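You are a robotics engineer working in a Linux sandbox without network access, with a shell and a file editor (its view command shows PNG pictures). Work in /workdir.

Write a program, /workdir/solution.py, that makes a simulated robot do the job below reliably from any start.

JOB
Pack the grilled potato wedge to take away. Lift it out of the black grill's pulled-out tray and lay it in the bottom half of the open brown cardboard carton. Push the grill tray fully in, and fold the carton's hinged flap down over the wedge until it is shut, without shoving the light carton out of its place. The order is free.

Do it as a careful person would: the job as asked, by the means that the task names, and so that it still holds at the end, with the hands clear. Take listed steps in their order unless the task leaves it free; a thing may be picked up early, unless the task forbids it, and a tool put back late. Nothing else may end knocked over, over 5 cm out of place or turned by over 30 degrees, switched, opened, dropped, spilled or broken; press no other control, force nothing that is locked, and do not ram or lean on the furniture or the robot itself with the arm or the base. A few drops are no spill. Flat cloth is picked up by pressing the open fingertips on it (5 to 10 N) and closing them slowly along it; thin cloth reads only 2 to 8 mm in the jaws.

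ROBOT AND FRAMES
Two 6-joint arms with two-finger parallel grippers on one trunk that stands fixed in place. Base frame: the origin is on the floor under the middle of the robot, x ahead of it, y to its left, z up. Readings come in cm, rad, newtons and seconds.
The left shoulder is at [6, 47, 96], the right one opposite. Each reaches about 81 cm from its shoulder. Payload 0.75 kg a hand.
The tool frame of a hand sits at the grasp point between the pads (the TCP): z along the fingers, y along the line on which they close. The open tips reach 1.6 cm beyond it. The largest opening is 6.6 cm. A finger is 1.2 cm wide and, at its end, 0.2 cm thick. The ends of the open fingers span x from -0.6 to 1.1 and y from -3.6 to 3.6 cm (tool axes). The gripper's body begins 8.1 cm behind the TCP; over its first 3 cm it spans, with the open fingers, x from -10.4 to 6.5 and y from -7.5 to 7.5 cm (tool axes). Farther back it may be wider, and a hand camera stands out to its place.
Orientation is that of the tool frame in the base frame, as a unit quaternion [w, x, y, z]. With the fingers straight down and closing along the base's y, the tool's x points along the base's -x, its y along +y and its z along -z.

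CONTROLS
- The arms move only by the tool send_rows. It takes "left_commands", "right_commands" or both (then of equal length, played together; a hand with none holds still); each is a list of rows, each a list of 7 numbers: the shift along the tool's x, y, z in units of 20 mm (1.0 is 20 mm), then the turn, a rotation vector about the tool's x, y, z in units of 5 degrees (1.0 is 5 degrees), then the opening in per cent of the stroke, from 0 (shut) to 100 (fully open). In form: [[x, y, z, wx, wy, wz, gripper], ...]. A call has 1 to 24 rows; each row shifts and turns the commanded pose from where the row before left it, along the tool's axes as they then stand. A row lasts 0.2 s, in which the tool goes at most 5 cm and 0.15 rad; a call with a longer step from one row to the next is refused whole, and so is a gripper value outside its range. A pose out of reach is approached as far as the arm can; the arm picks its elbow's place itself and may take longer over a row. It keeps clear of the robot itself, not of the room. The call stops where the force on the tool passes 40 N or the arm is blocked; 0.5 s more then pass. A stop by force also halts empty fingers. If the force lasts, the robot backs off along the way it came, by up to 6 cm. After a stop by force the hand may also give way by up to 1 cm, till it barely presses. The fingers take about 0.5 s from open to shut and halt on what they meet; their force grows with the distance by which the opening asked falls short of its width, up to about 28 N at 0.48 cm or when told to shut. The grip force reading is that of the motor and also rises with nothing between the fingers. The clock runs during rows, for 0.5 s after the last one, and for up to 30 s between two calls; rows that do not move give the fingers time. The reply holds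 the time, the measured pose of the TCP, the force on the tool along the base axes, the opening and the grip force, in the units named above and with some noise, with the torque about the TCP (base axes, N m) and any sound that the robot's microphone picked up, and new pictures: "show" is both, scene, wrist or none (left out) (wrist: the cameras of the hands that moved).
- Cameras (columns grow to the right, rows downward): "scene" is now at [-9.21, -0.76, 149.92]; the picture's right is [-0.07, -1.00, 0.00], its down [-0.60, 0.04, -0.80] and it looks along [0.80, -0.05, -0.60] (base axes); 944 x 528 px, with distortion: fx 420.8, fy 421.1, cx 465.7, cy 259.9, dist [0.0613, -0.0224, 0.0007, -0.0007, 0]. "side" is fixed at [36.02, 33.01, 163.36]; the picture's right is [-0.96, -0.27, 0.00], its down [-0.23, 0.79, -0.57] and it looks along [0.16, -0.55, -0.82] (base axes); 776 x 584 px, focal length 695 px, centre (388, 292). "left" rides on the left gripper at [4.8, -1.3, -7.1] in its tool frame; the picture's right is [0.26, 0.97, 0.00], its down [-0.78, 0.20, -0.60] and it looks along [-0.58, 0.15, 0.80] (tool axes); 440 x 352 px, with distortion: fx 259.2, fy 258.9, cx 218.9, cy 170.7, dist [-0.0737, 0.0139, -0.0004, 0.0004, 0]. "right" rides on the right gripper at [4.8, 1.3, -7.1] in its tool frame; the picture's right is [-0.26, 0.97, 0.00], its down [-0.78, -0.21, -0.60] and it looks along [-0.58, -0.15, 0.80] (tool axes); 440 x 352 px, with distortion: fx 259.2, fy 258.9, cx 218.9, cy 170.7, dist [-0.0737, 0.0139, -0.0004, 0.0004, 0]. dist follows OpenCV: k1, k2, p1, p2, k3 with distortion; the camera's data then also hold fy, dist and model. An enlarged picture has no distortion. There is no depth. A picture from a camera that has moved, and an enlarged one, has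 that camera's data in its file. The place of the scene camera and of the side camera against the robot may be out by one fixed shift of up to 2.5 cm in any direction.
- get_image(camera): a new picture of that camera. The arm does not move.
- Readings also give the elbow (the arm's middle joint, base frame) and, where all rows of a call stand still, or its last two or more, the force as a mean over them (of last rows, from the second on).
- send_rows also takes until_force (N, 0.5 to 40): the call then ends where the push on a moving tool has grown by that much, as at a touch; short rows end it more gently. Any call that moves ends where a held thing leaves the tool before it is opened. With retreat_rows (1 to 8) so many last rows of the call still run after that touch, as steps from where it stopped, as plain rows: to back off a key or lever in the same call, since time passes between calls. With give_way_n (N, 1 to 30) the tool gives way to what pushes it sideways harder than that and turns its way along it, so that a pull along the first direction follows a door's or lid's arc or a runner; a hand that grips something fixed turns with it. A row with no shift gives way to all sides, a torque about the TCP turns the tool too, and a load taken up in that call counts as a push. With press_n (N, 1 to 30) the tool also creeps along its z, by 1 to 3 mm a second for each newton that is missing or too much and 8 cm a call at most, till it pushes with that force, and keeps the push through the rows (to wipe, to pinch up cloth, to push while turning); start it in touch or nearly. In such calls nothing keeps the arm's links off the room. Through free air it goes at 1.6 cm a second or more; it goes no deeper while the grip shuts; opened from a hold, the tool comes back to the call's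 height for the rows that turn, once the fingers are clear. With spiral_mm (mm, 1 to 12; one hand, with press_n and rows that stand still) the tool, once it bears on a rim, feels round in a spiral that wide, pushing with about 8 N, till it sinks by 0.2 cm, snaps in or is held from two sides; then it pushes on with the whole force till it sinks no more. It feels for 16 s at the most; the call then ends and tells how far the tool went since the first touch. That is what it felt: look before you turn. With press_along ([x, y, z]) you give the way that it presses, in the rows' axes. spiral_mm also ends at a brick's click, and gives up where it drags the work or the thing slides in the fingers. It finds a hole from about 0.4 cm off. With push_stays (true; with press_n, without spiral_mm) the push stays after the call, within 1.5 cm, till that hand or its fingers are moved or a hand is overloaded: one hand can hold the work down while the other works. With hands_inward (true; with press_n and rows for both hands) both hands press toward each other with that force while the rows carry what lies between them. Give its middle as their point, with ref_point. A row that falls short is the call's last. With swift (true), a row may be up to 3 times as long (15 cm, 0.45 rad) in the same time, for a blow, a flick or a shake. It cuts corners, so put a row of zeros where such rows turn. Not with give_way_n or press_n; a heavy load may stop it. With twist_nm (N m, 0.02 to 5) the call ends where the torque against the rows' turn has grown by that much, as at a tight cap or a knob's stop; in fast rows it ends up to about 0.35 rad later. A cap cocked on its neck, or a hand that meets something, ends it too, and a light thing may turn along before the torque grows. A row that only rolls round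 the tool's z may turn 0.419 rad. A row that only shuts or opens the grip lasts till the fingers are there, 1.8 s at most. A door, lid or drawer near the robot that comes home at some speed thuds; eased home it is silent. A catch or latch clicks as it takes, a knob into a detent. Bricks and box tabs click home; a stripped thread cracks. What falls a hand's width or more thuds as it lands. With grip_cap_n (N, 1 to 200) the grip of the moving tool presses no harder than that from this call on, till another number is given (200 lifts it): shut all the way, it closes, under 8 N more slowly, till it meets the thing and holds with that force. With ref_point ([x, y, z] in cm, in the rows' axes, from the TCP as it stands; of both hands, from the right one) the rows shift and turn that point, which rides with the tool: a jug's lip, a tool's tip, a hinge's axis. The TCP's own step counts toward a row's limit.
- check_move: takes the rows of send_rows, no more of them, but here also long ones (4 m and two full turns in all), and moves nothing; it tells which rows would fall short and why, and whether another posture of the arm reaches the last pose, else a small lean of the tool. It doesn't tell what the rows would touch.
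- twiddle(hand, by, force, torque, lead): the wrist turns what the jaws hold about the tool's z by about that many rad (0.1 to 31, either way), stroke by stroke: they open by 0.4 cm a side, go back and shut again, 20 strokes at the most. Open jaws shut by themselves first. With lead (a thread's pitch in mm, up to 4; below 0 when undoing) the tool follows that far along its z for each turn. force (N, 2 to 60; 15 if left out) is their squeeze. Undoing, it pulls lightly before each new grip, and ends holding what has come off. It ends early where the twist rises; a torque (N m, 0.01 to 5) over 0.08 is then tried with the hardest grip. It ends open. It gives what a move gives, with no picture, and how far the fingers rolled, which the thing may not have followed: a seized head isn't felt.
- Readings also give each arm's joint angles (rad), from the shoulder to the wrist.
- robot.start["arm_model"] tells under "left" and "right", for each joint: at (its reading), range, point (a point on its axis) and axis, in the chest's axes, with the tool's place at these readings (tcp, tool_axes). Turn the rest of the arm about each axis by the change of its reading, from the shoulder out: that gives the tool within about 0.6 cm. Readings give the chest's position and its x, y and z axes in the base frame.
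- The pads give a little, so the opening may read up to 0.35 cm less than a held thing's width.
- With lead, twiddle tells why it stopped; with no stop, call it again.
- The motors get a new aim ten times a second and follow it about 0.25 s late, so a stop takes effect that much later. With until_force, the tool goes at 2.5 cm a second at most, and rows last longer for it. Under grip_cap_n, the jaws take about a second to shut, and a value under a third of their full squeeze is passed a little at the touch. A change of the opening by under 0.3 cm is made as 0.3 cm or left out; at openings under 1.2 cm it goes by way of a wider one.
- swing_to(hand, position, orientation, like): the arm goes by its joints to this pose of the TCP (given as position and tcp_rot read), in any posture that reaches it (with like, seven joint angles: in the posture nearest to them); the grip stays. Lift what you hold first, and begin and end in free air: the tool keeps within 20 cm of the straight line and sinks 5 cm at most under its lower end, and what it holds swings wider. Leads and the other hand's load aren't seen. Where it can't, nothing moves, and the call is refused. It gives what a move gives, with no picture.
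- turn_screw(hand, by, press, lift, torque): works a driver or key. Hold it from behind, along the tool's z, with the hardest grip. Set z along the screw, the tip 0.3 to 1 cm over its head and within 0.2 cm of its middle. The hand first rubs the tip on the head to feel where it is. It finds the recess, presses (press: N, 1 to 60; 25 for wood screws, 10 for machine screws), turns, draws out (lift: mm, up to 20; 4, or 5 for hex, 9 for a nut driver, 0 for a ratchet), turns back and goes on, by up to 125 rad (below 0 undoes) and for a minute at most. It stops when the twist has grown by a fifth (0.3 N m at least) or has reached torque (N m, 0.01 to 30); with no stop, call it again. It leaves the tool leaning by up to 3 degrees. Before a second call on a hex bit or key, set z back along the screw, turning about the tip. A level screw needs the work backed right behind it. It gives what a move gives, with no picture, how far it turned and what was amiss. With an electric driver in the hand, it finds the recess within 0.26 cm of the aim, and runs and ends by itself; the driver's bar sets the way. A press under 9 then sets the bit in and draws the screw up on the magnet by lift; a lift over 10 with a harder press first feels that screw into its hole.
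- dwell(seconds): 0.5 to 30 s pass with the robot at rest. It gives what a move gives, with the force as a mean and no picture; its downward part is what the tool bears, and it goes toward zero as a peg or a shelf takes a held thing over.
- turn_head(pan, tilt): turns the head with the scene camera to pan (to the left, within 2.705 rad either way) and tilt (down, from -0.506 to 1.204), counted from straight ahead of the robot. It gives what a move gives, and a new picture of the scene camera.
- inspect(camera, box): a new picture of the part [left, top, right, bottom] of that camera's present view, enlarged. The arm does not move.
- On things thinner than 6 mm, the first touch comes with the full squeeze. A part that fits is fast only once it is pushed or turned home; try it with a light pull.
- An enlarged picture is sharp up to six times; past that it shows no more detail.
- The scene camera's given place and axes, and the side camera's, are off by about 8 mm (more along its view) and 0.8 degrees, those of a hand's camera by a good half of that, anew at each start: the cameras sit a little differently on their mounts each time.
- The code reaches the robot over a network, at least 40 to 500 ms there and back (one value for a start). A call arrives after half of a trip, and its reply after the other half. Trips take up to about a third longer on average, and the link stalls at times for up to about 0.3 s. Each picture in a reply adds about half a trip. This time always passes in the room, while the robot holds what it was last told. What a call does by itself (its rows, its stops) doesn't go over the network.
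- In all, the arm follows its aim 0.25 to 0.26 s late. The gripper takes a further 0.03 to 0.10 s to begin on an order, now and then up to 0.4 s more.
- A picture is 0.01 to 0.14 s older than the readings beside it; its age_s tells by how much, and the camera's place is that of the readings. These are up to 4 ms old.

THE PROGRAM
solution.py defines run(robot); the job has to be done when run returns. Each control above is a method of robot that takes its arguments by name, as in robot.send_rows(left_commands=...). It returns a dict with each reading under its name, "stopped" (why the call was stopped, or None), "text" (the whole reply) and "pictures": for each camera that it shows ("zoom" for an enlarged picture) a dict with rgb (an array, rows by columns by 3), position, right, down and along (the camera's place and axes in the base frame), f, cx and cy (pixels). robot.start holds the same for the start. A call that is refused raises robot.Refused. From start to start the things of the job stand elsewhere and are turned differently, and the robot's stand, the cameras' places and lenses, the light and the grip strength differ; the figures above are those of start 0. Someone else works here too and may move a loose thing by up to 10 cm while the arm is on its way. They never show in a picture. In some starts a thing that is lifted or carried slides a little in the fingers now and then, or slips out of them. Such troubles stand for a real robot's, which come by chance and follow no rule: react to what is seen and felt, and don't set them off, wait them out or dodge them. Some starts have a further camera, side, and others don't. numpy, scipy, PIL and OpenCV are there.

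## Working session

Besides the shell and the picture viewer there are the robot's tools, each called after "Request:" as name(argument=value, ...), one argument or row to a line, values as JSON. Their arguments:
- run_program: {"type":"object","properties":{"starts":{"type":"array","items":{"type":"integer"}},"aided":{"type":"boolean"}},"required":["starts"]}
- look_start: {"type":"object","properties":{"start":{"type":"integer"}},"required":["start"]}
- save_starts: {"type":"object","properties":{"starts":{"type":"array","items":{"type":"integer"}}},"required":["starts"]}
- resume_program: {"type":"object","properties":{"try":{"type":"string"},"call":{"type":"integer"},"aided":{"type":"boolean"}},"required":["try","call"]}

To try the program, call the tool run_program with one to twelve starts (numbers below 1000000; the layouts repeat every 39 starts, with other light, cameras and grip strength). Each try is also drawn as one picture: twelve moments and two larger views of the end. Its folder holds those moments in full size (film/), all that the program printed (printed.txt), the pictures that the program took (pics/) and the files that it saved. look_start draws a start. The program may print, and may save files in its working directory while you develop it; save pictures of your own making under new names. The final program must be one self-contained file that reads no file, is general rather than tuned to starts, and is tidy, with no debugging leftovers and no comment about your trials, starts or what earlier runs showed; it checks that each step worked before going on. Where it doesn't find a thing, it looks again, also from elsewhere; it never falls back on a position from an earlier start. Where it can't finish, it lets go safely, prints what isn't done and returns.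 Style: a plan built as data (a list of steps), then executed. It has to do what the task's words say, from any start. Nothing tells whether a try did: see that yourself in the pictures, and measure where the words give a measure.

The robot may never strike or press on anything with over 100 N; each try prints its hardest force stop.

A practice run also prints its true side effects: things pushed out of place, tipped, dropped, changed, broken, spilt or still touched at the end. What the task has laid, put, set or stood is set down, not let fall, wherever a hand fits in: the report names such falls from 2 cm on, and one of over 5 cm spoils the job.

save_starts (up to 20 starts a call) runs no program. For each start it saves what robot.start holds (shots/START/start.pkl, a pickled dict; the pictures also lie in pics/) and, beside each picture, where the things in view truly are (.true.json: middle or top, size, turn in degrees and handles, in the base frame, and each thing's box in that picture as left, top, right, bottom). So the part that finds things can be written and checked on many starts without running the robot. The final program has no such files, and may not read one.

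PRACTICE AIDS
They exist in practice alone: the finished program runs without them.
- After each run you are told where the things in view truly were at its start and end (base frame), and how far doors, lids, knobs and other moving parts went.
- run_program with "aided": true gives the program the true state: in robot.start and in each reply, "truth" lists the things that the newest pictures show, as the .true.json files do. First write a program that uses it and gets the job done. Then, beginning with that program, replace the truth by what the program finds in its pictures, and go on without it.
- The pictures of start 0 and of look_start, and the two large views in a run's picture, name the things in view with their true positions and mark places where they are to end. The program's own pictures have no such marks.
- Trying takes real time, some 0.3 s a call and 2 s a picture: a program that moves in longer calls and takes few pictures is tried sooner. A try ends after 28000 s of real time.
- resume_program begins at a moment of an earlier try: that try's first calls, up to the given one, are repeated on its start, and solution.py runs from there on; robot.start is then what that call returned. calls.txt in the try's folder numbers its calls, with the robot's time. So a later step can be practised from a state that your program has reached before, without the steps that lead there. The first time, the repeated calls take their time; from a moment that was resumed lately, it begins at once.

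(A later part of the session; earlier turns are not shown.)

```bash
cd /workdir && cat src/c_arm.py && cat dev/spy.py
```

```text
# ---------------------------------------------------------------------------------------- the arms

UPPER_ARM, FOREARM, HAND = 30.59, 30.0, 19.97
SHOULDER = np.array([6.0, 47.0, 0.0])
STROKE, PINCH_OPENING, RELEASE_OPENING = 6.6, 2.7, 3.2
GRIP_FORCE, SHUT_FORCE = 4.0, 10.0
TIP = np.array([0.3, 0.0, 1.6])
EASY_REACH, FULL_REACH = 56.5, 59.3

# Spheres that fill a finger (x, y beyond the pad, z, radius) and the rest of the hand.
FINGER = np.array([[0.0, 0.15, 1.3, 0.3], [0.6, 0.15, 1.3, 0.3], [-0.2, 0.45, 0.4, 0.5], [0.7, 0.45, 0.4, 0.5],
                   [-0.4, 0.7, -0.6, 0.7], [0.8, 0.7, -0.6, 0.7], [-0.6, 0.95, -1.8, 0.95], [0.9, 0.95, -1.8, 0.95],
                   [-1.0, 1.2, -3.2, 1.2], [1.1, 1.2, -3.2, 1.2], [-1.5, 1.4, -4.7, 1.5], [1.5, 1.4, -4.7, 1.5],
                   [0.0, 1.2, -6.4, 1.9]])
BODY = np.array([[x, y, -8.5, 1.8] for x in (-1.3, 1.3) for y in (-6.1, -3.1, 0, 3.1, 6.1)]
                + [[3.2, 0, -10, 2], [-5.5, 0, -11.2, 2.4], [-9.2, -0.8, -11.2, 2.9], [-9.2, 0.8, -11.2, 2.9],
                   [-1.4, 0, -11.8, 3], [0, 0, -14.5, 3.2], [0, 0, -17.3, 3.4], [0, 0, -20, 3.9]])
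HAND_CAMERA = np.array([5.1, -1.3, -8.2, 1.7])


def joint_angles(wrist, frame):
    """Waist, shoulder, elbow, forearm roll, wrist pitch and wrist spin; wrist counts from the shoulder."""
    span = np.clip(length(wrist), 5, UPPER_ARM + FOREARM - 0.01)
    waist = bearing(wrist)
    shoulder = (np.arccos(wrist[..., 2] / length(wrist))
                - np.arccos((UPPER_ARM ** 2 + span ** 2 - FOREARM ** 2) / (2 * UPPER_ARM * span)))
    elbow = np.arccos((span ** 2 - UPPER_ARM ** 2 - FOREARM ** 2) / (2 * UPPER_ARM * FOREARM))
    hand = about(Y, -shoulder - elbow) @ about(Z, -waist) @ frame
    return np.stack([waist, shoulder, elbow, np.arctan2(hand[..., 1, 2], hand[..., 0, 2]),
                     np.arccos(np.clip(hand[..., 2, 2], -1, 1)), np.arctan2(hand[..., 2, 1], -hand[..., 2, 0])], -1)


def linkage(angles):
    """Elbow, wrist and TCP, counted from the shoulder, and the tool's axes."""
    upper = about(Z, angles[..., 0]) @ about(Y, angles[..., 1])
    fore = upper @ about(Y, angles[..., 2])
    frame = fore @ about(Z, angles[..., 3]) @ about(Y, angles[..., 4]) @ about(Z, angles[..., 5])
    elbow = UPPER_ARM * upper[..., 2]
    wrist = elbow + FOREARM * fore[..., 2]
    return elbow, wrist, wrist + HAND * frame[..., 2], frame


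def friction_lead(angles, way):
    """How far each joint's aim must run ahead, given the way that it last moved."""
    lead = way * np.array([0.003, 0.007, 0.009, 0.003, 0.004, 0.003])
    if way[1] < 0:
        lead[1] = -0.0008 * max(length(linkage(angles)[1][:2]) - 11, 5)
    return lead


class Arm:
    """One arm, moved in world poses.

    It learns the shift from its readings to the world (offset), the errors in its joints' zeros (bias)
    and how far its camera sits from the stated place (mount).
    """

    def __init__(self, robot, side):
        self.robot, self.side = robot, side
        self.sign = 1 if side == "left" else -1
        self.anchor = np.array(robot.start["chest position"], float) + SHOULDER * [1, self.sign, 1]
        self.offset, self.bias, self.mount = np.zeros(3), np.zeros(6), np.zeros(3)
        self.aligned = False
        self.note(robot.start)
        self.opening, self.grip_cap = STROKE, 200
        self.reset_aim()

    def note(self, reply):
        w, x, y, z = reply[f"{self.side}_tcp_rot"]
        self.read_place = np.array(reply[f"{self.side}_position"], float)
        self.read_frame = Rotation.from_quat([x, y, z, w]).as_matrix()
        self.read_angles = joint_angles(self.read_place - HAND * self.read_frame[:, 2] - self.anchor, self.read_frame)
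        self.width = reply[f"{self.side}_width"]

    def reset_aim(self):
        self.aim = (self.read_place, self.read_frame)
        self.goal, self.way, self.trim = self.read_angles, np.zeros(6), np.zeros(6)

    @property
    def shoulder(self):
        return self.anchor + self.offset

    @property
    def place(self):
        return self.shoulder + linkage(self.read_angles + self.bias)[2]

    @property
    def frame(self):
        return linkage(self.read_angles + self.bias)[3]

    @property
    def tip(self):
        return self.place + self.frame @ TIP

    @property
    def pose(self):
        return self.unwound(pose_of(self.place, self.frame))

    @property
    def rest_pose(self):
        return np.r_[self.shoulder + [29, 2 * self.sign - 5, 20], 0, 0.9, 0]

    @property
    def parked(self):
        return length(self.place - self.rest_pose[:3]) < 3

    @property
    def holding(self):
        return self.grip_cap == GRIP_FORCE and 0.5 < self.width < 2.8

    def calibrate(self, place, frame):
        """Explains where the hand was seen to be, with errors that are small at the fingertips in usual postures."""
        usual = joint_angles(choices(np.linspace(27, 54, 4), [0], [9]).T, FINGERS_DOWN)

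        def misfit(errors):
            bias, offset = errors[:6], errors[6:]
            _, _, reach, axes = linkage(self.read_angles + bias)
            return np.r_[(self.anchor + offset + reach - place) / 0.25,
                         Rotation.from_matrix(axes @ frame.T).as_rotvec() / 0.008,
                         (linkage(usual + bias)[2] - linkage(usual)[2]).ravel() / 1.4, bias / 0.045, offset / 1.7]

        self.bias, self.offset = np.split(least_squares(misfit, np.zeros(9)).x, [6])
        self.aligned = True

    def wrists(self, poses):
        return poses[..., :3] - HAND * frames(poses)[..., 2] - self.shoulder

    def angles(self, poses):
        """The joint angles for the poses, as the motors will read them."""
        return joint_angles(self.wrists(poses), frames(poses)) - self.bias

    def unwound(self, poses):
        """The same poses, with the yaw that the wrist reaches without passing its end stop."""
        poses, angles = np.array(poses, float), self.angles(poses)
        centre = angles[..., 0] - wrap(angles[..., 5])
        poses[..., 3] = centre + wrap(poses[..., 3] - centre)
        return poses

    def drawn_in(self, poses, limit=EASY_REACH + 1):
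        """The poses, moved level toward the shoulder where the wrist would lie beyond the limit."""
        wrist = self.wrists(poses)
        out = length(wrist[..., :2])
        excess = np.maximum(out - np.sqrt(np.maximum(limit ** 2 - wrist[..., 2] ** 2, 1)), 0)
        return shifted(poses, -excess[..., None] * heading(bearing(wrist)))

    def strain(self, poses):
        """A cost for postures near the arm's limits; infinite beyond them."""
        _, _, elbow, roll, pitch, spin = np.moveaxis(np.abs(self.angles(poses)), -1, 0)
        span = (UPPER_ARM + FOREARM) * np.cos(elbow / 2)
        nearness = np.stack([(span - EASY_REACH) / (FULL_REACH - EASY_REACH), (20 - span) / 6, (roll - 1.3) / 0.9,
                             (pitch - 1.95) / 0.18, (0.5 - pitch) / 0.3, (spin - 2.6) / 0.3], -1)
        return np.where(nearness.max(-1) > 1, np.inf, 2 * (np.maximum(nearness, 0) ** 2).sum(-1))

    def spheres(self, poses, opening):
        """Centres and radii of the spheres that fill the fingers, the hand and the forearm at each pose."""
        fingers = np.r_[FINGER + [0, opening / 2, 0, 0], (FINGER + [0, opening / 2, 0, 0]) * [1, -1, 1, 1]]
        hand = np.r_[fingers, BODY, [HAND_CAMERA * [1, self.sign, 1, 1]]]
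        centres = poses[:, None, :3] + hand[:, :3] @ np.swapaxes(frames(poses), 1, 2)
        elbow, wrist, _, _ = linkage(self.angles(poses) + self.bias)
        forearm = self.shoulder + wrist[:, None] + np.linspace(0.13, 0.65, 5)[:, None] * (elbow - wrist)[:, None]
        return np.concatenate([centres, forearm], 1), np.r_[hand[:, 3], [3.6] * 5]

    def crowding(self, poses, opening, boxes, load=(), wider=1.0):
        """For each pose: 0 where every box has its margin, 1 where something touches, more where it cuts in."""
        centres, radii = self.spheres(poses, opening)
        bulk = np.where(np.arange(len(radii)) < 2 * len(FINGER), radii, np.inf)
        if len(load):
            carried = poses[:, None, :3] + load @ np.swapaxes(frames(poses), 1, 2)
            centres = np.concatenate([centres, carried], 1)
            radii, bulk = (np.r_[values, [Wedge.HALF_HEIGHT] * len(load)] for values in (radii, bulk))
        worst = np.zeros(len(poses))
        for box in boxes:
            gaps = (box.distance(centres) - radii)[:, bulk > box.touch]
            worst = np.maximum(worst, 1 - gaps.min(1) / (box.margin * wider))
        return worst

    def shadows(self, margin):
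        """Convex shapes round the whole arm as it stands, for telling what it hides in a picture."""
        centres, radii = self.spheres(self.pose[None], self.width)
        elbow, wrist, _, _ = linkage(self.read_angles + self.bias)
        ball = choices(*[(-1, 0, 1)] * 3).T
        ball = ball[length(ball) > 0]
        ball /= length(ball)[:, None]
        links = [self.shoulder + np.r_[a + ball * (4.5 + margin), b + ball * (4.5 + margin)]
                 for a, b in ((0 * elbow, elbow), (elbow, wrist))]
        return [centre + ball * (radius + margin) for centre, radius in zip(centres[0], radii)] + links

    def send(self, rows, show="none"):
        reply = self.robot.send_rows(**{f"{self.side}_commands": rows}, show=show, grip_cap_n=self.grip_cap)
        self.note(reply)
        if reply["stopped"] or "out of reach" in reply["text"]:
            self.reset_aim()
            raise Setback(f"the {self.side} arm was stopped: {reply['stopped'] or 'out of reach'}")
        return reply

    def rest(self, count, show="none"):
        return self.send([[0.0] * 6 + [100 * self.opening / STROKE]] * count, show)

    def rows_to(self, angles):
        """The rows that take the aim to these joint angles, allowing for friction."""
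        moving = np.abs(angles - self.goal) > 3e-4
        self.way = np.where(moving, np.sign(angles - self.goal), self.way)
        self.goal = angles
        _, _, place, frame = linkage(angles + friction_lead(angles, self.way) + self.trim)
        return self.rows_for(place + self.anchor, frame)

    def rows_for(self, place, frame):
        shift, swing = place - self.aim[0], Rotation.from_matrix(self.aim[1].T @ frame).as_rotvec()
        count = int(max(length(shift) / 4.5, length(swing) / 0.14)) + 1
        rows = [[*((self.aim[1] @ turn(swing * k / count)).T @ shift / count / 2),
                 *(np.degrees(swing) / count / 5), 100 * self.opening / STROKE] for k in range(count)]
        self.aim = (place, frame)
        return np.array(rows).tolist()

    def relax(self):
        """Takes the aim back to where the hand is, so that it touches without pressing."""
        rows = self.rows_for(self.read_place, self.read_frame)
        self.reset_aim()
        self.send(rows)

    def follow(self, poses, learn=True):
        """Moves through the poses, a row each. In free air, what is left over trims later aims."""
        if np.isinf(self.strain(poses[-1:])).any() and length(self.wrists(poses[-1])) > FULL_REACH + 0.8:
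            raise Setback(f"a pose lies beyond the {self.side} arm's reach")
        self.goal = self.read_angles if learn else self.goal
        rows = [row for angles in self.angles(poses) for row in self.rows_to(angles)]
        for first in range(0, len(rows), 24):
            self.send(rows[first:first + 24])
        if learn:
            self.trim = np.clip(self.trim + 0.7 * wrap(self.goal - self.read_angles), -0.03, 0.03)

    def glide(self, pose, step=1.0, stride=2.5):
        """A straight, careful move in short calls that ends close to the pose."""
        for stop in between(self.pose, self.unwound(pose), stride, 0.3):
            self.follow(between(self.pose, stop, step))
        self.settle(pose)

    def settle(self, pose, within=0.25):
        for _ in range(3):
            if length(self.place - pose[:3]) > within:
                self.follow(pose[None])

    def feel(self, pose, direction, free, limit, halts=1, lag=0.12, step=0.2):
        """Creeps on from a pose until something halts the hand; returns how far it got, or None.

        The hand has to stand still for so many steps and trail its aim by the lag, or by more within the free distance.
        """
        start, reached, stood = (self.place - pose[:3]) @ direction, 0.0, 0
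        for ahead in np.arange(1, round(limit / step) + 3) * step:
            self.follow(shifted(pose, direction * (start + ahead))[None], learn=False)
            before, reached = reached, (self.place - pose[:3]) @ direction - start
            stood = stood + 1 if reached - before < 0.4 * step else 0
            if stood >= halts and ahead - reached > (lag if start + reached > free else 0.8):
                self.relax()
                return start + reached
        return None

    def grip(self, opening, cap=200):
        self.opening, self.grip_cap = opening, cap
        self.rest(6 if cap == GRIP_FORCE else 2)

    def view(self):
        """A picture of the hand's camera, which is given in the tool frame."""
        picture = Picture(self.rest(1, show="wrist")["pictures"][self.side])
        picture.origin = (picture.origin - self.read_place) @ self.read_frame + self.mount
        picture.axes = self.read_frame.T @ picture.axes
        return picture

    def look(self):
        """A picture of the hand's camera, which is placed in the world."""
        picture = self.view()
        picture.origin = self.place + self.frame @ picture.origin
        picture.axes = self.frame @ picture.axes
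        picture.hide(self.shadows(0.4)[:2 * len(FINGER)])
        return picture

    def travel(self, pose, boxes, top):
        """Goes up, across and down to a pose, no higher than it takes to keep clear."""
        start, end = self.pose, self.unwound(pose)
        limit = max(EASY_REACH + 1, length(self.wrists(np.array([start, end]))).max())
        routes = []
        for height in np.r_[np.arange(min(start[2], end[2]), top, 1.5), top]:
            corners = [start] + [shifted(p, Z * max(height - p[2], 0)) for p in (start, end)] + [end]
            legs = [self.drawn_in(between(a, b, 2.0), limit) for a, b in zip(corners, corners[1:])
                    if length(a - b) > 0.01]
            path = np.concatenate(legs or [end[None]])
            crowd = self.crowding(path, max(self.opening, self.width), boxes, wider=1.7)
            awkward = np.isinf(self.strain(path)).sum()
            cost = 20 * crowd.max() ** 2 + (crowd ** 2).sum() + 0.1 * height + 0.5 * awkward
            routes.append((cost, len(routes), legs))
        for leg in min(routes)[2]:
            for part in np.array_split(leg, len(leg) // 12 + 1):
                self.follow(part)
        self.settle(end)
"""dev harness: wraps robot and prog functions to log to log.txt / log.pkl"""
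import sys,pickle,time,traceback,functools,dataclasses
sys.path.insert(0,'/workdir/dev')
import numpy as np, prog
np.set_printoptions(precision=2,suppress=True,linewidth=220)
LOG=open('log.txt','w');TRUTH={};CALLS=[0]
def log(*a):print(*a,file=LOG,flush=True)
class Spy:
    def __init__(s,robot):
        s._r=robot;s.start=robot.start;s.Refused=robot.Refused;s.last={};s.note('start',robot.start,{})
    def note(s,name,r,kw):
        extra=[l for l in r['text'].split('\n') if not l.startswith(('left_','right_','chest','head','clock','right joints','left joints')) and l.strip()] if name=='send_rows' else []
        for t in r.get('truth',[]) or []:TRUTH['floor' if 'top' in t else t['name']]=t
        st=[]
        for n,k in(('potato wedge','centre'),('floor','top'),('floor','yaw'),('burger box lid','now'),('grill tray','now')):
            if n in TRUTH and s.last.get((n,k))!=TRUTH[n][k]:s.last[n,k]=TRUTH[n][k];st.append(f'{n[-5:]}.{k}={TRUTH[n][k]}')
        h='left' if 'left_commands' in kw else 'right'
        if name=='send_rows':log(f'  #{CALLS[0]} {r["clock"]} {h[0]} n{len(kw[h+"_commands"])}',np.array(r[h+'_position']),'F',np.array(r[h+'_ft_force']).round(),'w',r[h+'_width'],r[h+'_grip_force'],r['stopped'] or '',extra or '',*st)
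        else:log(f'  #{CALLS[0]} {name}',*st)
    def __getattr__(s,name):
        f=getattr(s._r,name)
        def g(**kw):
            r=f(**kw);CALLS[0]+=1;s.note(name,r,kw);return r
        return g
def short(v):
    if dataclasses.is_dataclass(v):return type(v).__name__+'('+', '.join(short(getattr(v,f.name)) for f in dataclasses.fields(v))+')'
    if isinstance(v,(tuple,list)):return '('+', '.join(short(x) for x in v)+')'
    if isinstance(v,(float,np.floating)):return f'{v:.2f}' if abs(v)>.2 else f'{v:.3f}'
    return str(v)
def trace(owner,*names):
    for name in names:
        def mk(f,name):
            @functools.wraps(f)
            def g(*a,**k):
                t=time.process_time()
                try:r=f(*a,**k)
                except Exception as e:log('!',name,repr(e));raise
                log('>',name,short(r),f'[{time.process_time()-t:.1f}s]');return r
            return g
        if hasattr(owner,name):setattr(owner,name,mk(getattr(owner,name),name))
trace(prog,'finger_offset','search_carton','sight_carton','locate_grill','tray_travel','plan_grasp','plan_view','approach','plan_catch','plan_slide','plan_push')
trace(prog,'floor_mark');trace(prog.Job,'carton_stays','wedge_in','seen_again');trace(prog,'plan_rake');trace(prog.Arm,'feel')
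_pf=prog.plan_folding
def pf(arm,c,b,f):
    r=_pf(arm,c,b,f);log('> plan_folding',arm.side,f,round(r[0],2),r[1][0],r[1][-1]);return r
prog.plan_folding=pf
_pc=prog.plan_carry
def pc(arm,end,*a):
    r=_pc(arm,end,*a);log('> plan_carry',len(r),r[0],r[len(r)//2],r[-1],'end',end,'offset',arm.offset);return r
prog.plan_carry=pc

_cal=prog.Arm.calibrate
def cal(a,p,f):
    _cal(a,p,f);log('> calibrate',a.side,np.degrees(a.bias),a.offset)
prog.Arm.calibrate=cal
```

```bash
cd /workdir && cut -c1-230 runs/043_start11/log.txt | sed -n 141,175p; for s in 4 3; do echo ==== $s; grep -n -A4 -E 'plan_carry' runs/043_start$s/log.txt | cut -c1-230; done; for s in 6 1 2 5 8; do echo ==== $s; grep -n -A3 -E 'plan_carry' runs/043_start$s/log.txt | cut -c1-200|head -8; done
```

```text
== wedge_held
  #75 109.5 r n1 [ 39.21 -21.2   85.73] F [13.  9. -7.] w 1.29 2.5   wedge.centre=[38.6, -21.0, 84.6]
    wedge_held True carton Carton([40.56  2.87 78.07], 1.23, 1.93) grill Grill([ 49.22 -36.28  78.05], 0.065, 17.10)
== lay_wedge
  #76 inspect
> carton_stays True [0.2s]
> plan_carry 24 [ 39.69 -22.84  84.77   0.8    0.02   0.4 ] [46.44 -9.37 97.62  0.61 -0.02  0.29] [41.39  3.83 84.77  0.    0.3   0.26] end [41.39  3.83 80.32  0.    0.3   0.26] offset [-0.03 -1.51 -1.9 ]
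  #77 117.5 r n3 [ 39.33 -21.24  86.4 ] F [ 2.  1. -9.] w 1.29 2.9   wedge.centre=[38.7, -21.0, 85.3]
  #78 122.5 r n19 [41.12  5.55 87.64] F [-12. -19.  -4.] w 0.0 15.6 stopped in row 19 (right hand): the held thing left the tool; the commanded pose is now the measured one ['stopped in row 19 (right hand): the held thing left the
PRINT lay the wedge in the carton: the right arm was stopped: stopped in row 19 (right hand): the held thing left the tool; the commanded pose is now the measured one
  #79 124.6 r n6 [40.93  5.08 96.14] F [ -3.  -4. -10.] w 0.0 15.6  
== make_room
  #80 inspect
> carton_stays True [0.2s]
  #81 126.0 r n1 [40.91  5.17 96.44] F [ 6. 10. -4.] w 0.0 15.7  
  #82 inspect
  #83 inspect
> wedge_in None [0.0s]
> wedge_in None [0.0s]
> wedge_in None [0.0s]
  #84 inspect
> carton_stays True [0.2s]
> plan_view [30.55  4.64 90.01 -0.02  0.45 -0.01] [0.0s]
  #85 129.4 r n6 [30.33  6.18 92.44] F [ -7. -30.  -5.] w 0.0 15.8  
  #86 130.3 r n1 [30.44  6.   92.02] F [ 8. 34.  2.] w 0.0 16.3  
  #87 131.8 r n2 [30.45  5.97 92.01] F [ 8. 32.  1.] w 6.57 0.2  
  #88 132.8 r n1 [30.45  5.96 92.02] F [ 8. 31.  0.] w 6.57 0.0  
> floor_mark 0.167 [0.1s]
    make_room None carton Carton([40.54  2.84 78.08], 1.23, 1.94) grill Grill([ 49.22 -36.28  78.05], 0.065, 17.10)
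== has_room
    has_room True carton Carton([40.54  2.84 78.08], 1.23, 1.94) grill Grill([ 49.22 -36.28  78.05], 0.065, 17.10)
== push_tray
> plan_push ([ 26.03 -37.79  80.98   0.07   0.15   0.01], [ 43.25 -36.67  80.97   0.06   0.3    0.02]) [0.1s]
  #89 136.8 r n2 [30.48  5.98 92.12] F [ 5. 16. -2.] w 0.0 5.9  
  #90 138.6 r n5 [ 29.63   3.35 101.33] F [ 2. 10. -3.] w 0.0 5.5  
==== 4
139:> plan_carry 24 [ 38.73 -37.57  85.49  -0.09  -0.03  -0.26] [ 39.43 -17.83  91.45   0.87  -0.03  -0.21] [36.34 -0.39 85.49  0.79  0.18 -0.18] end [36.34 -0.39 81.04  0.79  0.18 -0.18] offset [ 0.53  2.67 -0.77]
140-  #75 122.7 r n3 [ 38.11 -40.19  86.4 ] F [ -0.  -0. -11.] w 1.12 4.2   wedge.centre=[38.9, -40.9, 85.0]
141-  #76 125.1 r n15 [ 37.68 -31.49  90.59] F [3. 2. 1.] w 0.0 17.9 stopped in row 5 (right hand): the held thing left the tool; the commanded pose is now the measured one ['stopped in row 5 (right hand): the held thing left the 
142-PRINT lay the wedge in the carton: the right arm was stopped: stopped in row 5 (right hand): the held thing left the tool; the commanded pose is now the measured one
143-== make_room
--
195:> plan_carry 24 [ 39.19 -34.38  85.45   0.04   0.01  -0.22] [ 38.54 -17.44  90.79   0.41  -0.12  -0.09] [36.86  0.08 85.46  0.79  0.16 -0.16] end [36.86  0.08 81.01  0.79  0.16 -0.16] offset [ 0.53  2.67 -0.78]
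196-  #106 172.9 r n3 [ 38.49 -37.06  86.33] F [  1.  -0. -10.] w 1.36 3.9   wedge.centre=[38.5, -37.6, 85.2]
197-  #107 177.8 r n21 [36.37 -2.91 86.68] F [12. 18. -3.] w 1.36 4.3   wedge.centre=[36.8, -3.4, 85.6]
198-  #108 inspect
199-> carton_stays True [0.2s]
==== 3
91:> plan_carry 24 [ 37.7  -34.08  85.18   0.48   0.09  -0.18] [ 35.46 -12.76  85.08   1.72   0.07   0.02] [33.35  7.21 85.19  2.88  0.05  0.2 ] end [33.35  7.21 80.74  2.88  0.05  0.2 ] offset [ 1.67  0.8  -1.  ]
92-  #46 72.9 r n3 [ 36.46 -34.85  86.58] F [ -1.   0. -11.] w 1.34 5.0   wedge.centre=[36.1, -35.6, 85.2]
93-  #47 75.5 r n20 [ 35.27 -24.39  86.95] F [-0.  0.  1.] w 0.0 0.0 stopped in row 7 (right hand): the held thing left the tool; the commanded pose is now the measured one ['stopped in row 7 (right hand): the held thing left the 
94-PRINT lay the wedge in the carton: the right arm was stopped: stopped in row 7 (right hand): the held thing left the tool; the commanded pose is now the measured one
95-  #48 77.5 r n6 [ 35.28 -24.61  94.84] F [-1.  2. -9.] w 0.0 0.1  
--
149:> plan_carry 24 [ 37.54 -30.26  85.23   0.62   0.15  -0.21] [ 35.36 -10.89  85.15   1.65   0.14   0.02] [33.31  7.26 85.23  2.62  0.13  0.23] end [33.31  7.26 80.78  2.62  0.13  0.23] offset [ 1.67  0.8  -0.99]
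150-  #79 121.2 r n3 [ 36.41 -30.84  86.72] F [  1.  -0. -11.] w 1.32 5.4   wedge.centre=[36.1, -31.8, 85.3]
151-  #80 125.9 r n20 [31.25  6.65 87.03] F [-10. -23.  -1.] w 1.32 5.5   wedge.centre=[31.8, 6.5, 86.0]
152-  #81 inspect
153-> carton_stays True [0.2s]
==== 6
92:> plan_carry 24 [ 39.98 -38.54  84.67  -1.05  -0.19  -0.12] [ 46.63 -16.12  91.52  -1.13  -0.25   0.  ] [35.73 -4.62 84.66 -0.52 -0.11 -0.18] end [35.73 -4.62 80.21 -0.52 -0.11 -0.18] offset [ 1.55
93-  #47 72.0 r n3 [ 38.53 -37.38  86.34] F [  1.   0. -11.] w 1.33 3.7   wedge.centre=[38.4, -38.0, 85.2]
94-  #48 76.0 r n17 [41.   -5.21 89.32] F [-13. -16.  -1.] w 1.33 3.6   wedge.centre=[41.3, -5.6, 87.9]
95-  #49 77.3 r n2 [40.95 -5.16 89.27] F [-14. -18.  -2.] w 4.04 0.1   wedge.centre=[42.5, -4.4, 80.4]
==== 1
93:> plan_carry 24 [ 49.95 -31.65  87.09  -1.18   0.2    0.09] [ 48.19 -15.94  87.09  -1.11   0.19   0.1 ] [46.54 -1.21 87.08 -1.05  0.18  0.1 ] end [46.54 -1.21 82.63 -1.05  0.18  0.1 ] offset [1.12 
94-  #48 71.3 r n3 [ 48.76 -32.31  86.49] F [-1. -1. -9.] w 1.38 3.7   wedge.centre=[49.1, -31.9, 85.3]
95-  #49 74.4 r n12 [46.1  -8.48 86.51] F [-13. -14.  -1.] w 1.38 4.2   wedge.centre=[46.5, -8.1, 85.2]
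96-  #50 76.6 r n2 [46.17 -8.49 86.47] F [-3. -4. -2.] w 3.98 0.2   wedge.centre=[46.5, -8.0, 84.3] x lid.now=110.3
==== 2
134:> plan_carry 24 [ 37.37 -32.79  86.32   1.99  -0.18  -0.08] [ 40.25 -13.6   86.24   0.96  -0.04   0.07] [42.64  3.93 86.41  0.    0.1   0.21] end [42.95  4.38 81.96  0.    0.1   0.21] offset [1.68
135-  #79 104.5 r n3 [ 35.9  -33.4   86.29] F [-2. -1. -9.] w 1.38 5.3   wedge.centre=[35.6, -34.2, 85.2]
136-  #80 108.4 r n16 [40.27 -4.01 86.56] F [-15. -18.  -2.] w 1.38 5.8   wedge.centre=[40.3, -4.4, 85.3]
137-  #81 109.7 r n2 [40.3  -3.96 86.52] F [-14. -17.  -2.] w 4.0 0.1   wedge.centre=[41.9, -4.6, 80.6] x lid.now=110.3
==== 5
92:> plan_carry 24 [ 43.39 -38.81  86.59  -0.02   0.    -0.2 ] [ 38.9  -22.75  86.57  -0.55  -0.09  -0.15] [34.69 -7.7  86.6  -1.05 -0.18 -0.1 ] end [34.69 -7.7  82.15 -1.05 -0.18 -0.1 ] offset [-0.13
93-  #47 66.3 r n3 [ 43.25 -39.06  86.56] F [ -3.  -1. -10.] w 1.43 3.8   wedge.centre=[43.3, -39.1, 85.4]
94-  #48 69.4 r n12 [ 36.48 -14.93  86.47] F [-12. -14.  -1.] w 1.43 3.3   wedge.centre=[35.9, -14.6, 85.1]
95-  #49 71.4 r n2 [ 36.5  -14.87  86.5 ] F [-5. -5. -2.] w 4.03 0.0   wedge.centre=[36.0, -14.5, 84.2] x lid.now=111.0
==== 8
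93:> plan_carry 24 [ 40.49 -27.49  85.31  -0.41   0.32  -0.38] [ 37.11 -15.54  85.3   -0.33   0.35  -0.35] [33.95 -4.36 85.3  -0.26  0.38 -0.32] end [33.95 -4.36 80.85 -0.26  0.38 -0.32] offset [-1.82
94-  #48 69.8 r n3 [ 42.36 -27.38  86.3 ] F [ -1.  -2. -11.] w 1.13 3.2   wedge.centre=[43.4, -27.8, 84.6]
95-  #49 72.4 r n10 [37.37 -7.94 86.83] F [ -9. -20.   0.] w 1.13 3.5   wedge.centre=[38.4, -8.3, 85.2] floor.top=[36.1, -2.7, 80.2] x lid.now=111.0
96-  #50 73.6 r n2 [37.31 -7.89 86.79] F [ -8. -16.   1.] w 4.03 0.1   wedge.centre=[38.5, -7.3, 81.2] x lid.now=111.2
```

View /workdir/runs/043_start11/film.png

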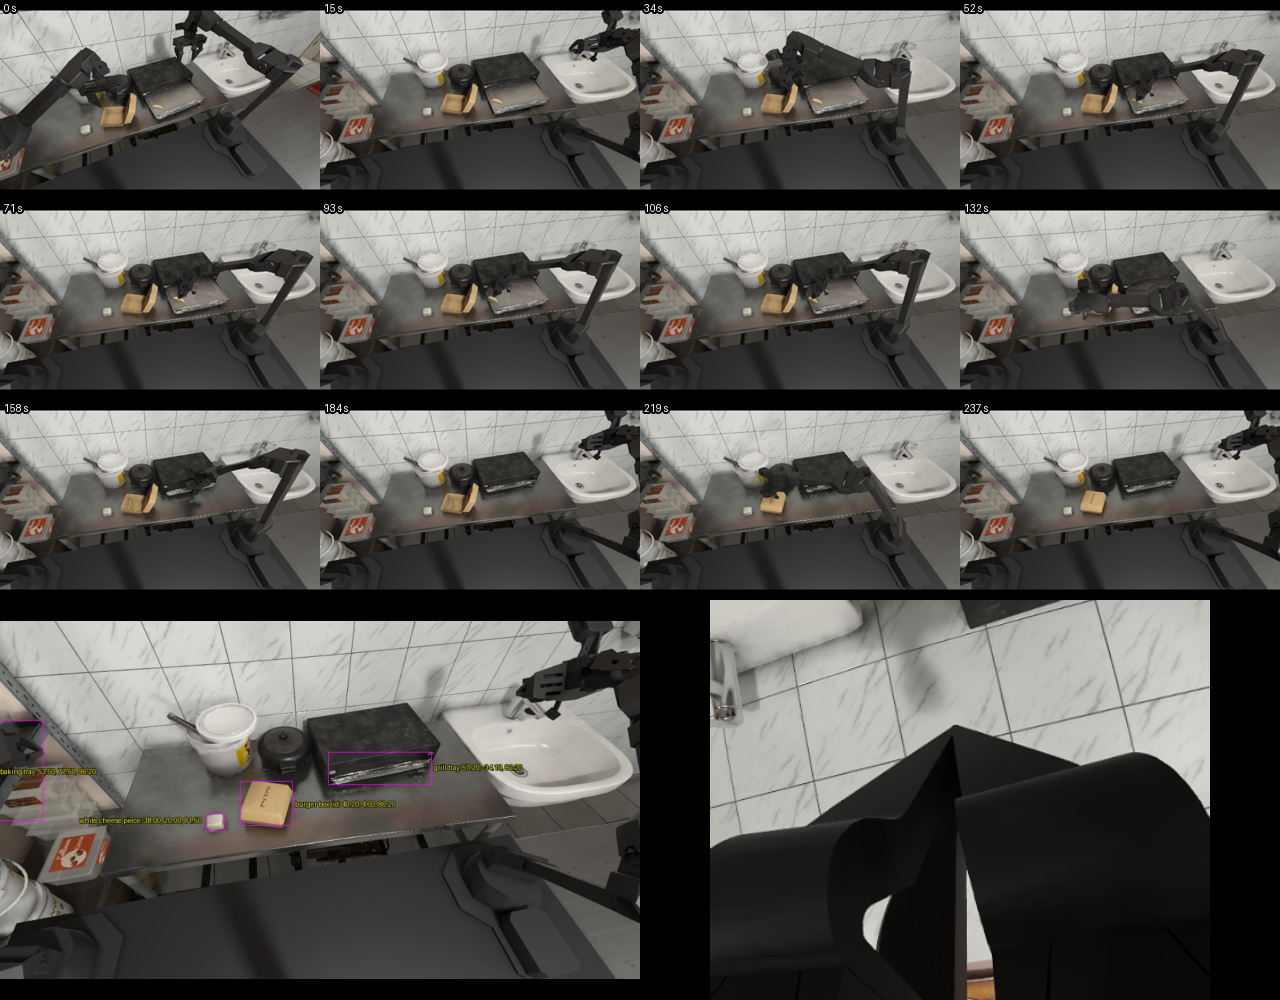

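```bash
cd /workdir && cat dev/loss2.py; for r in 034 035 036 037 038 039 040 041 042 043; do echo -n "$r: "; for d in runs/${r}_*; do s=${d##*start}; a=$(grep -ciE '^lay.*(held th|left the tool|: the$|: th$)' $d/printed.txt); b=$(grep -ciE '^lift.*(held th|left the tool|check failed|: the$)' $d/printed.txt); echo -n "$s($b,$a) "; done; echo; done; diff <(sed -n '/^def eased/,/^def plan_push/p' src_v33/d_plan.py) /dev/null | cut -c3-; grep -n -A6 'def carry' src_v33/e_job.py
```

```text
import sys,re,glob
import numpy as np
np.set_printoptions(precision=2,suppress=True)
for run in sys.argv[1:]:
    L=open(run+'/log.txt').read().split('\n')
    idx=[i for i,l in enumerate(L) if l.startswith('== pick_up_wedge')]
    for i in idx:
        j=i+1
        while j<len(L) and not L[j].startswith(('PRINT','== wedge_in_carton','INJECT_')):j+=1
        seg=L[i:j+1]
        f=[k for k,l in enumerate(seg) if l.startswith('> feel')]
        if not f:continue
        g=[l for l in seg if l.startswith('> plan_grasp')][0]
        hold=re.search(r'Hold\((.*?)\)',g)[1]
        rows=[l for l in seg[f[0]+1:] if l.startswith('  #') and ' w ' in l]
        ws=[re.search(r' w (\S+) (\S+)',l).groups() for l in rows[:7]]
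        end=seg[-1] if seg[-1].startswith('PRINT') else 'ok'
        m=re.search(r'row (\d+)',end)
        print(run[5:].ljust(12),hold.ljust(20),seg[f[0]][7:13],' '.join(f'{a}/{b}' for a,b in ws),'|',end[6:14] if end!='ok' else 'ok',m and m[1] or '', 'inj' if 'injected' in end else '')
034: 23(0,0) 25(0,0) 
035: 10(1,0) 12(1,0) 23(0,2) 25(0,0) 26(5,1) 28(2,1) 4(0,0) 8(0,0) 
036: 23(0,0) 26(0,0) 
037: 23(0,0) 26(0,0) 
038: 39(0,0) 46(0,0) 49(0,0) 59(0,1) 60(0,1) 61(0,0) 62(0,0) 63(0,2) 64(1,0) 65(1,1) 66(0,0) 67(0,0) 
039: 62(0,0) 63(0,0) 
040: 101(0,1) 40(0,1) 41(0,0) 42(0,0) 43(0,0) 44(0,0) 45(0,0) 47(1,0) 48(0,0) 50(0,0) 51(2,1) 52(0,0) 
041: 106(0,0) 119(0,0) 41(0,1) 53(0,0) 54(0,0) 55(0,0) 56(0,0) 57(5,0) 58(0,0) 78(0,0) 80(0,0) 98(1,0) 
042: 58(0,0) 79(0,0) 82(0,1) 83(0,0) 85(5,0) 86(4,0) 88(0,0) 89(0,0) 91(0,0) 92(0,0) 96(1,1) 97(0,0) 
043: 1(0,0) 11(0,2) 2(0,0) 3(0,1) 4(1,1) 5(0,0) 6(0,0) 8(0,0) 
30d0
def eased(corners, step):
    """A path past the corners, with rounded turns, that starts and ends slowly."""
    path = np.concatenate([corners[:1] * 2] + [between(a, b, step, 0.12) for a, b in zip(corners, corners[1:])]
                          + [corners[-1:] * 2])
    return (path[:-2] + path[1:-1] + path[2:])[1:] / 3


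def plan_carry(arm, end, load, carton, grill, boxes):
    """A level path to over the end pose, as low as will clear the rims, so that a slip does no harm."""
    start, table = arm.pose, carton.base[2]
    boxes = boxes + carton.bottom_boxes(margin=1.1) + carton.flap_boxes()
    limit = max(EASY_REACH + 1, length(arm.wrists(np.array([start, end]))).max())
    detours = [[]] + [[np.r_[carton.base + radius * heading(angle), start[3:] + share * (end - start)[3:]]]
                      for radius, angle, share in choices((12, 17), np.arange(12) * np.pi / 6, (0.2, 0.6, 1)).T]
    best = (np.inf, None)
    for height in (4.7, 7, 11, 15, 19, 23):
        for detour in detours:
            path = np.r_[[start], eased([start, *detour, end], 2.6)]
            path = arm.drawn_in(resting(path, table + height, 2 * Wedge.HALF_WIDTH, load), limit)
            over_edge = (grill.local(path[:, :3])[:, 0] < -Grill.TABLE_EDGE).sum()
            cost = 0.35 * height + 0.12 * len(path) + over_edge + 2 * np.isinf(arm.strain(path)).sum()
            if cost < best[0]:
                ends = np.r_[between(start, path[0], 2), between(path[-1], end, 2)]
                cost += 20 * max(arm.crowding(path, arm.width, boxes, load).max(),
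                                 arm.crowding(ends, arm.width, boxes, load).max() - 0.3) ** 2
                best = min(best, (cost, path), key=lambda route: route[0])
    return best[1]


def plan_push(arm, grill, boxes):
45:    def carry(self, pose):
46-        """Takes the held wedge, low and smoothly, to over a pose."""
47-        arm, boxes = self.carrier, self.fixtures() + self.grill.tray_boxes()
48-        path = plan_carry(arm, pose, self.hold.load, self.carton, self.grill, boxes)
49-        arm.follow(eased([arm.pose, path[0]], 1.5))
50-        arm.follow(path[1:])
51-
```

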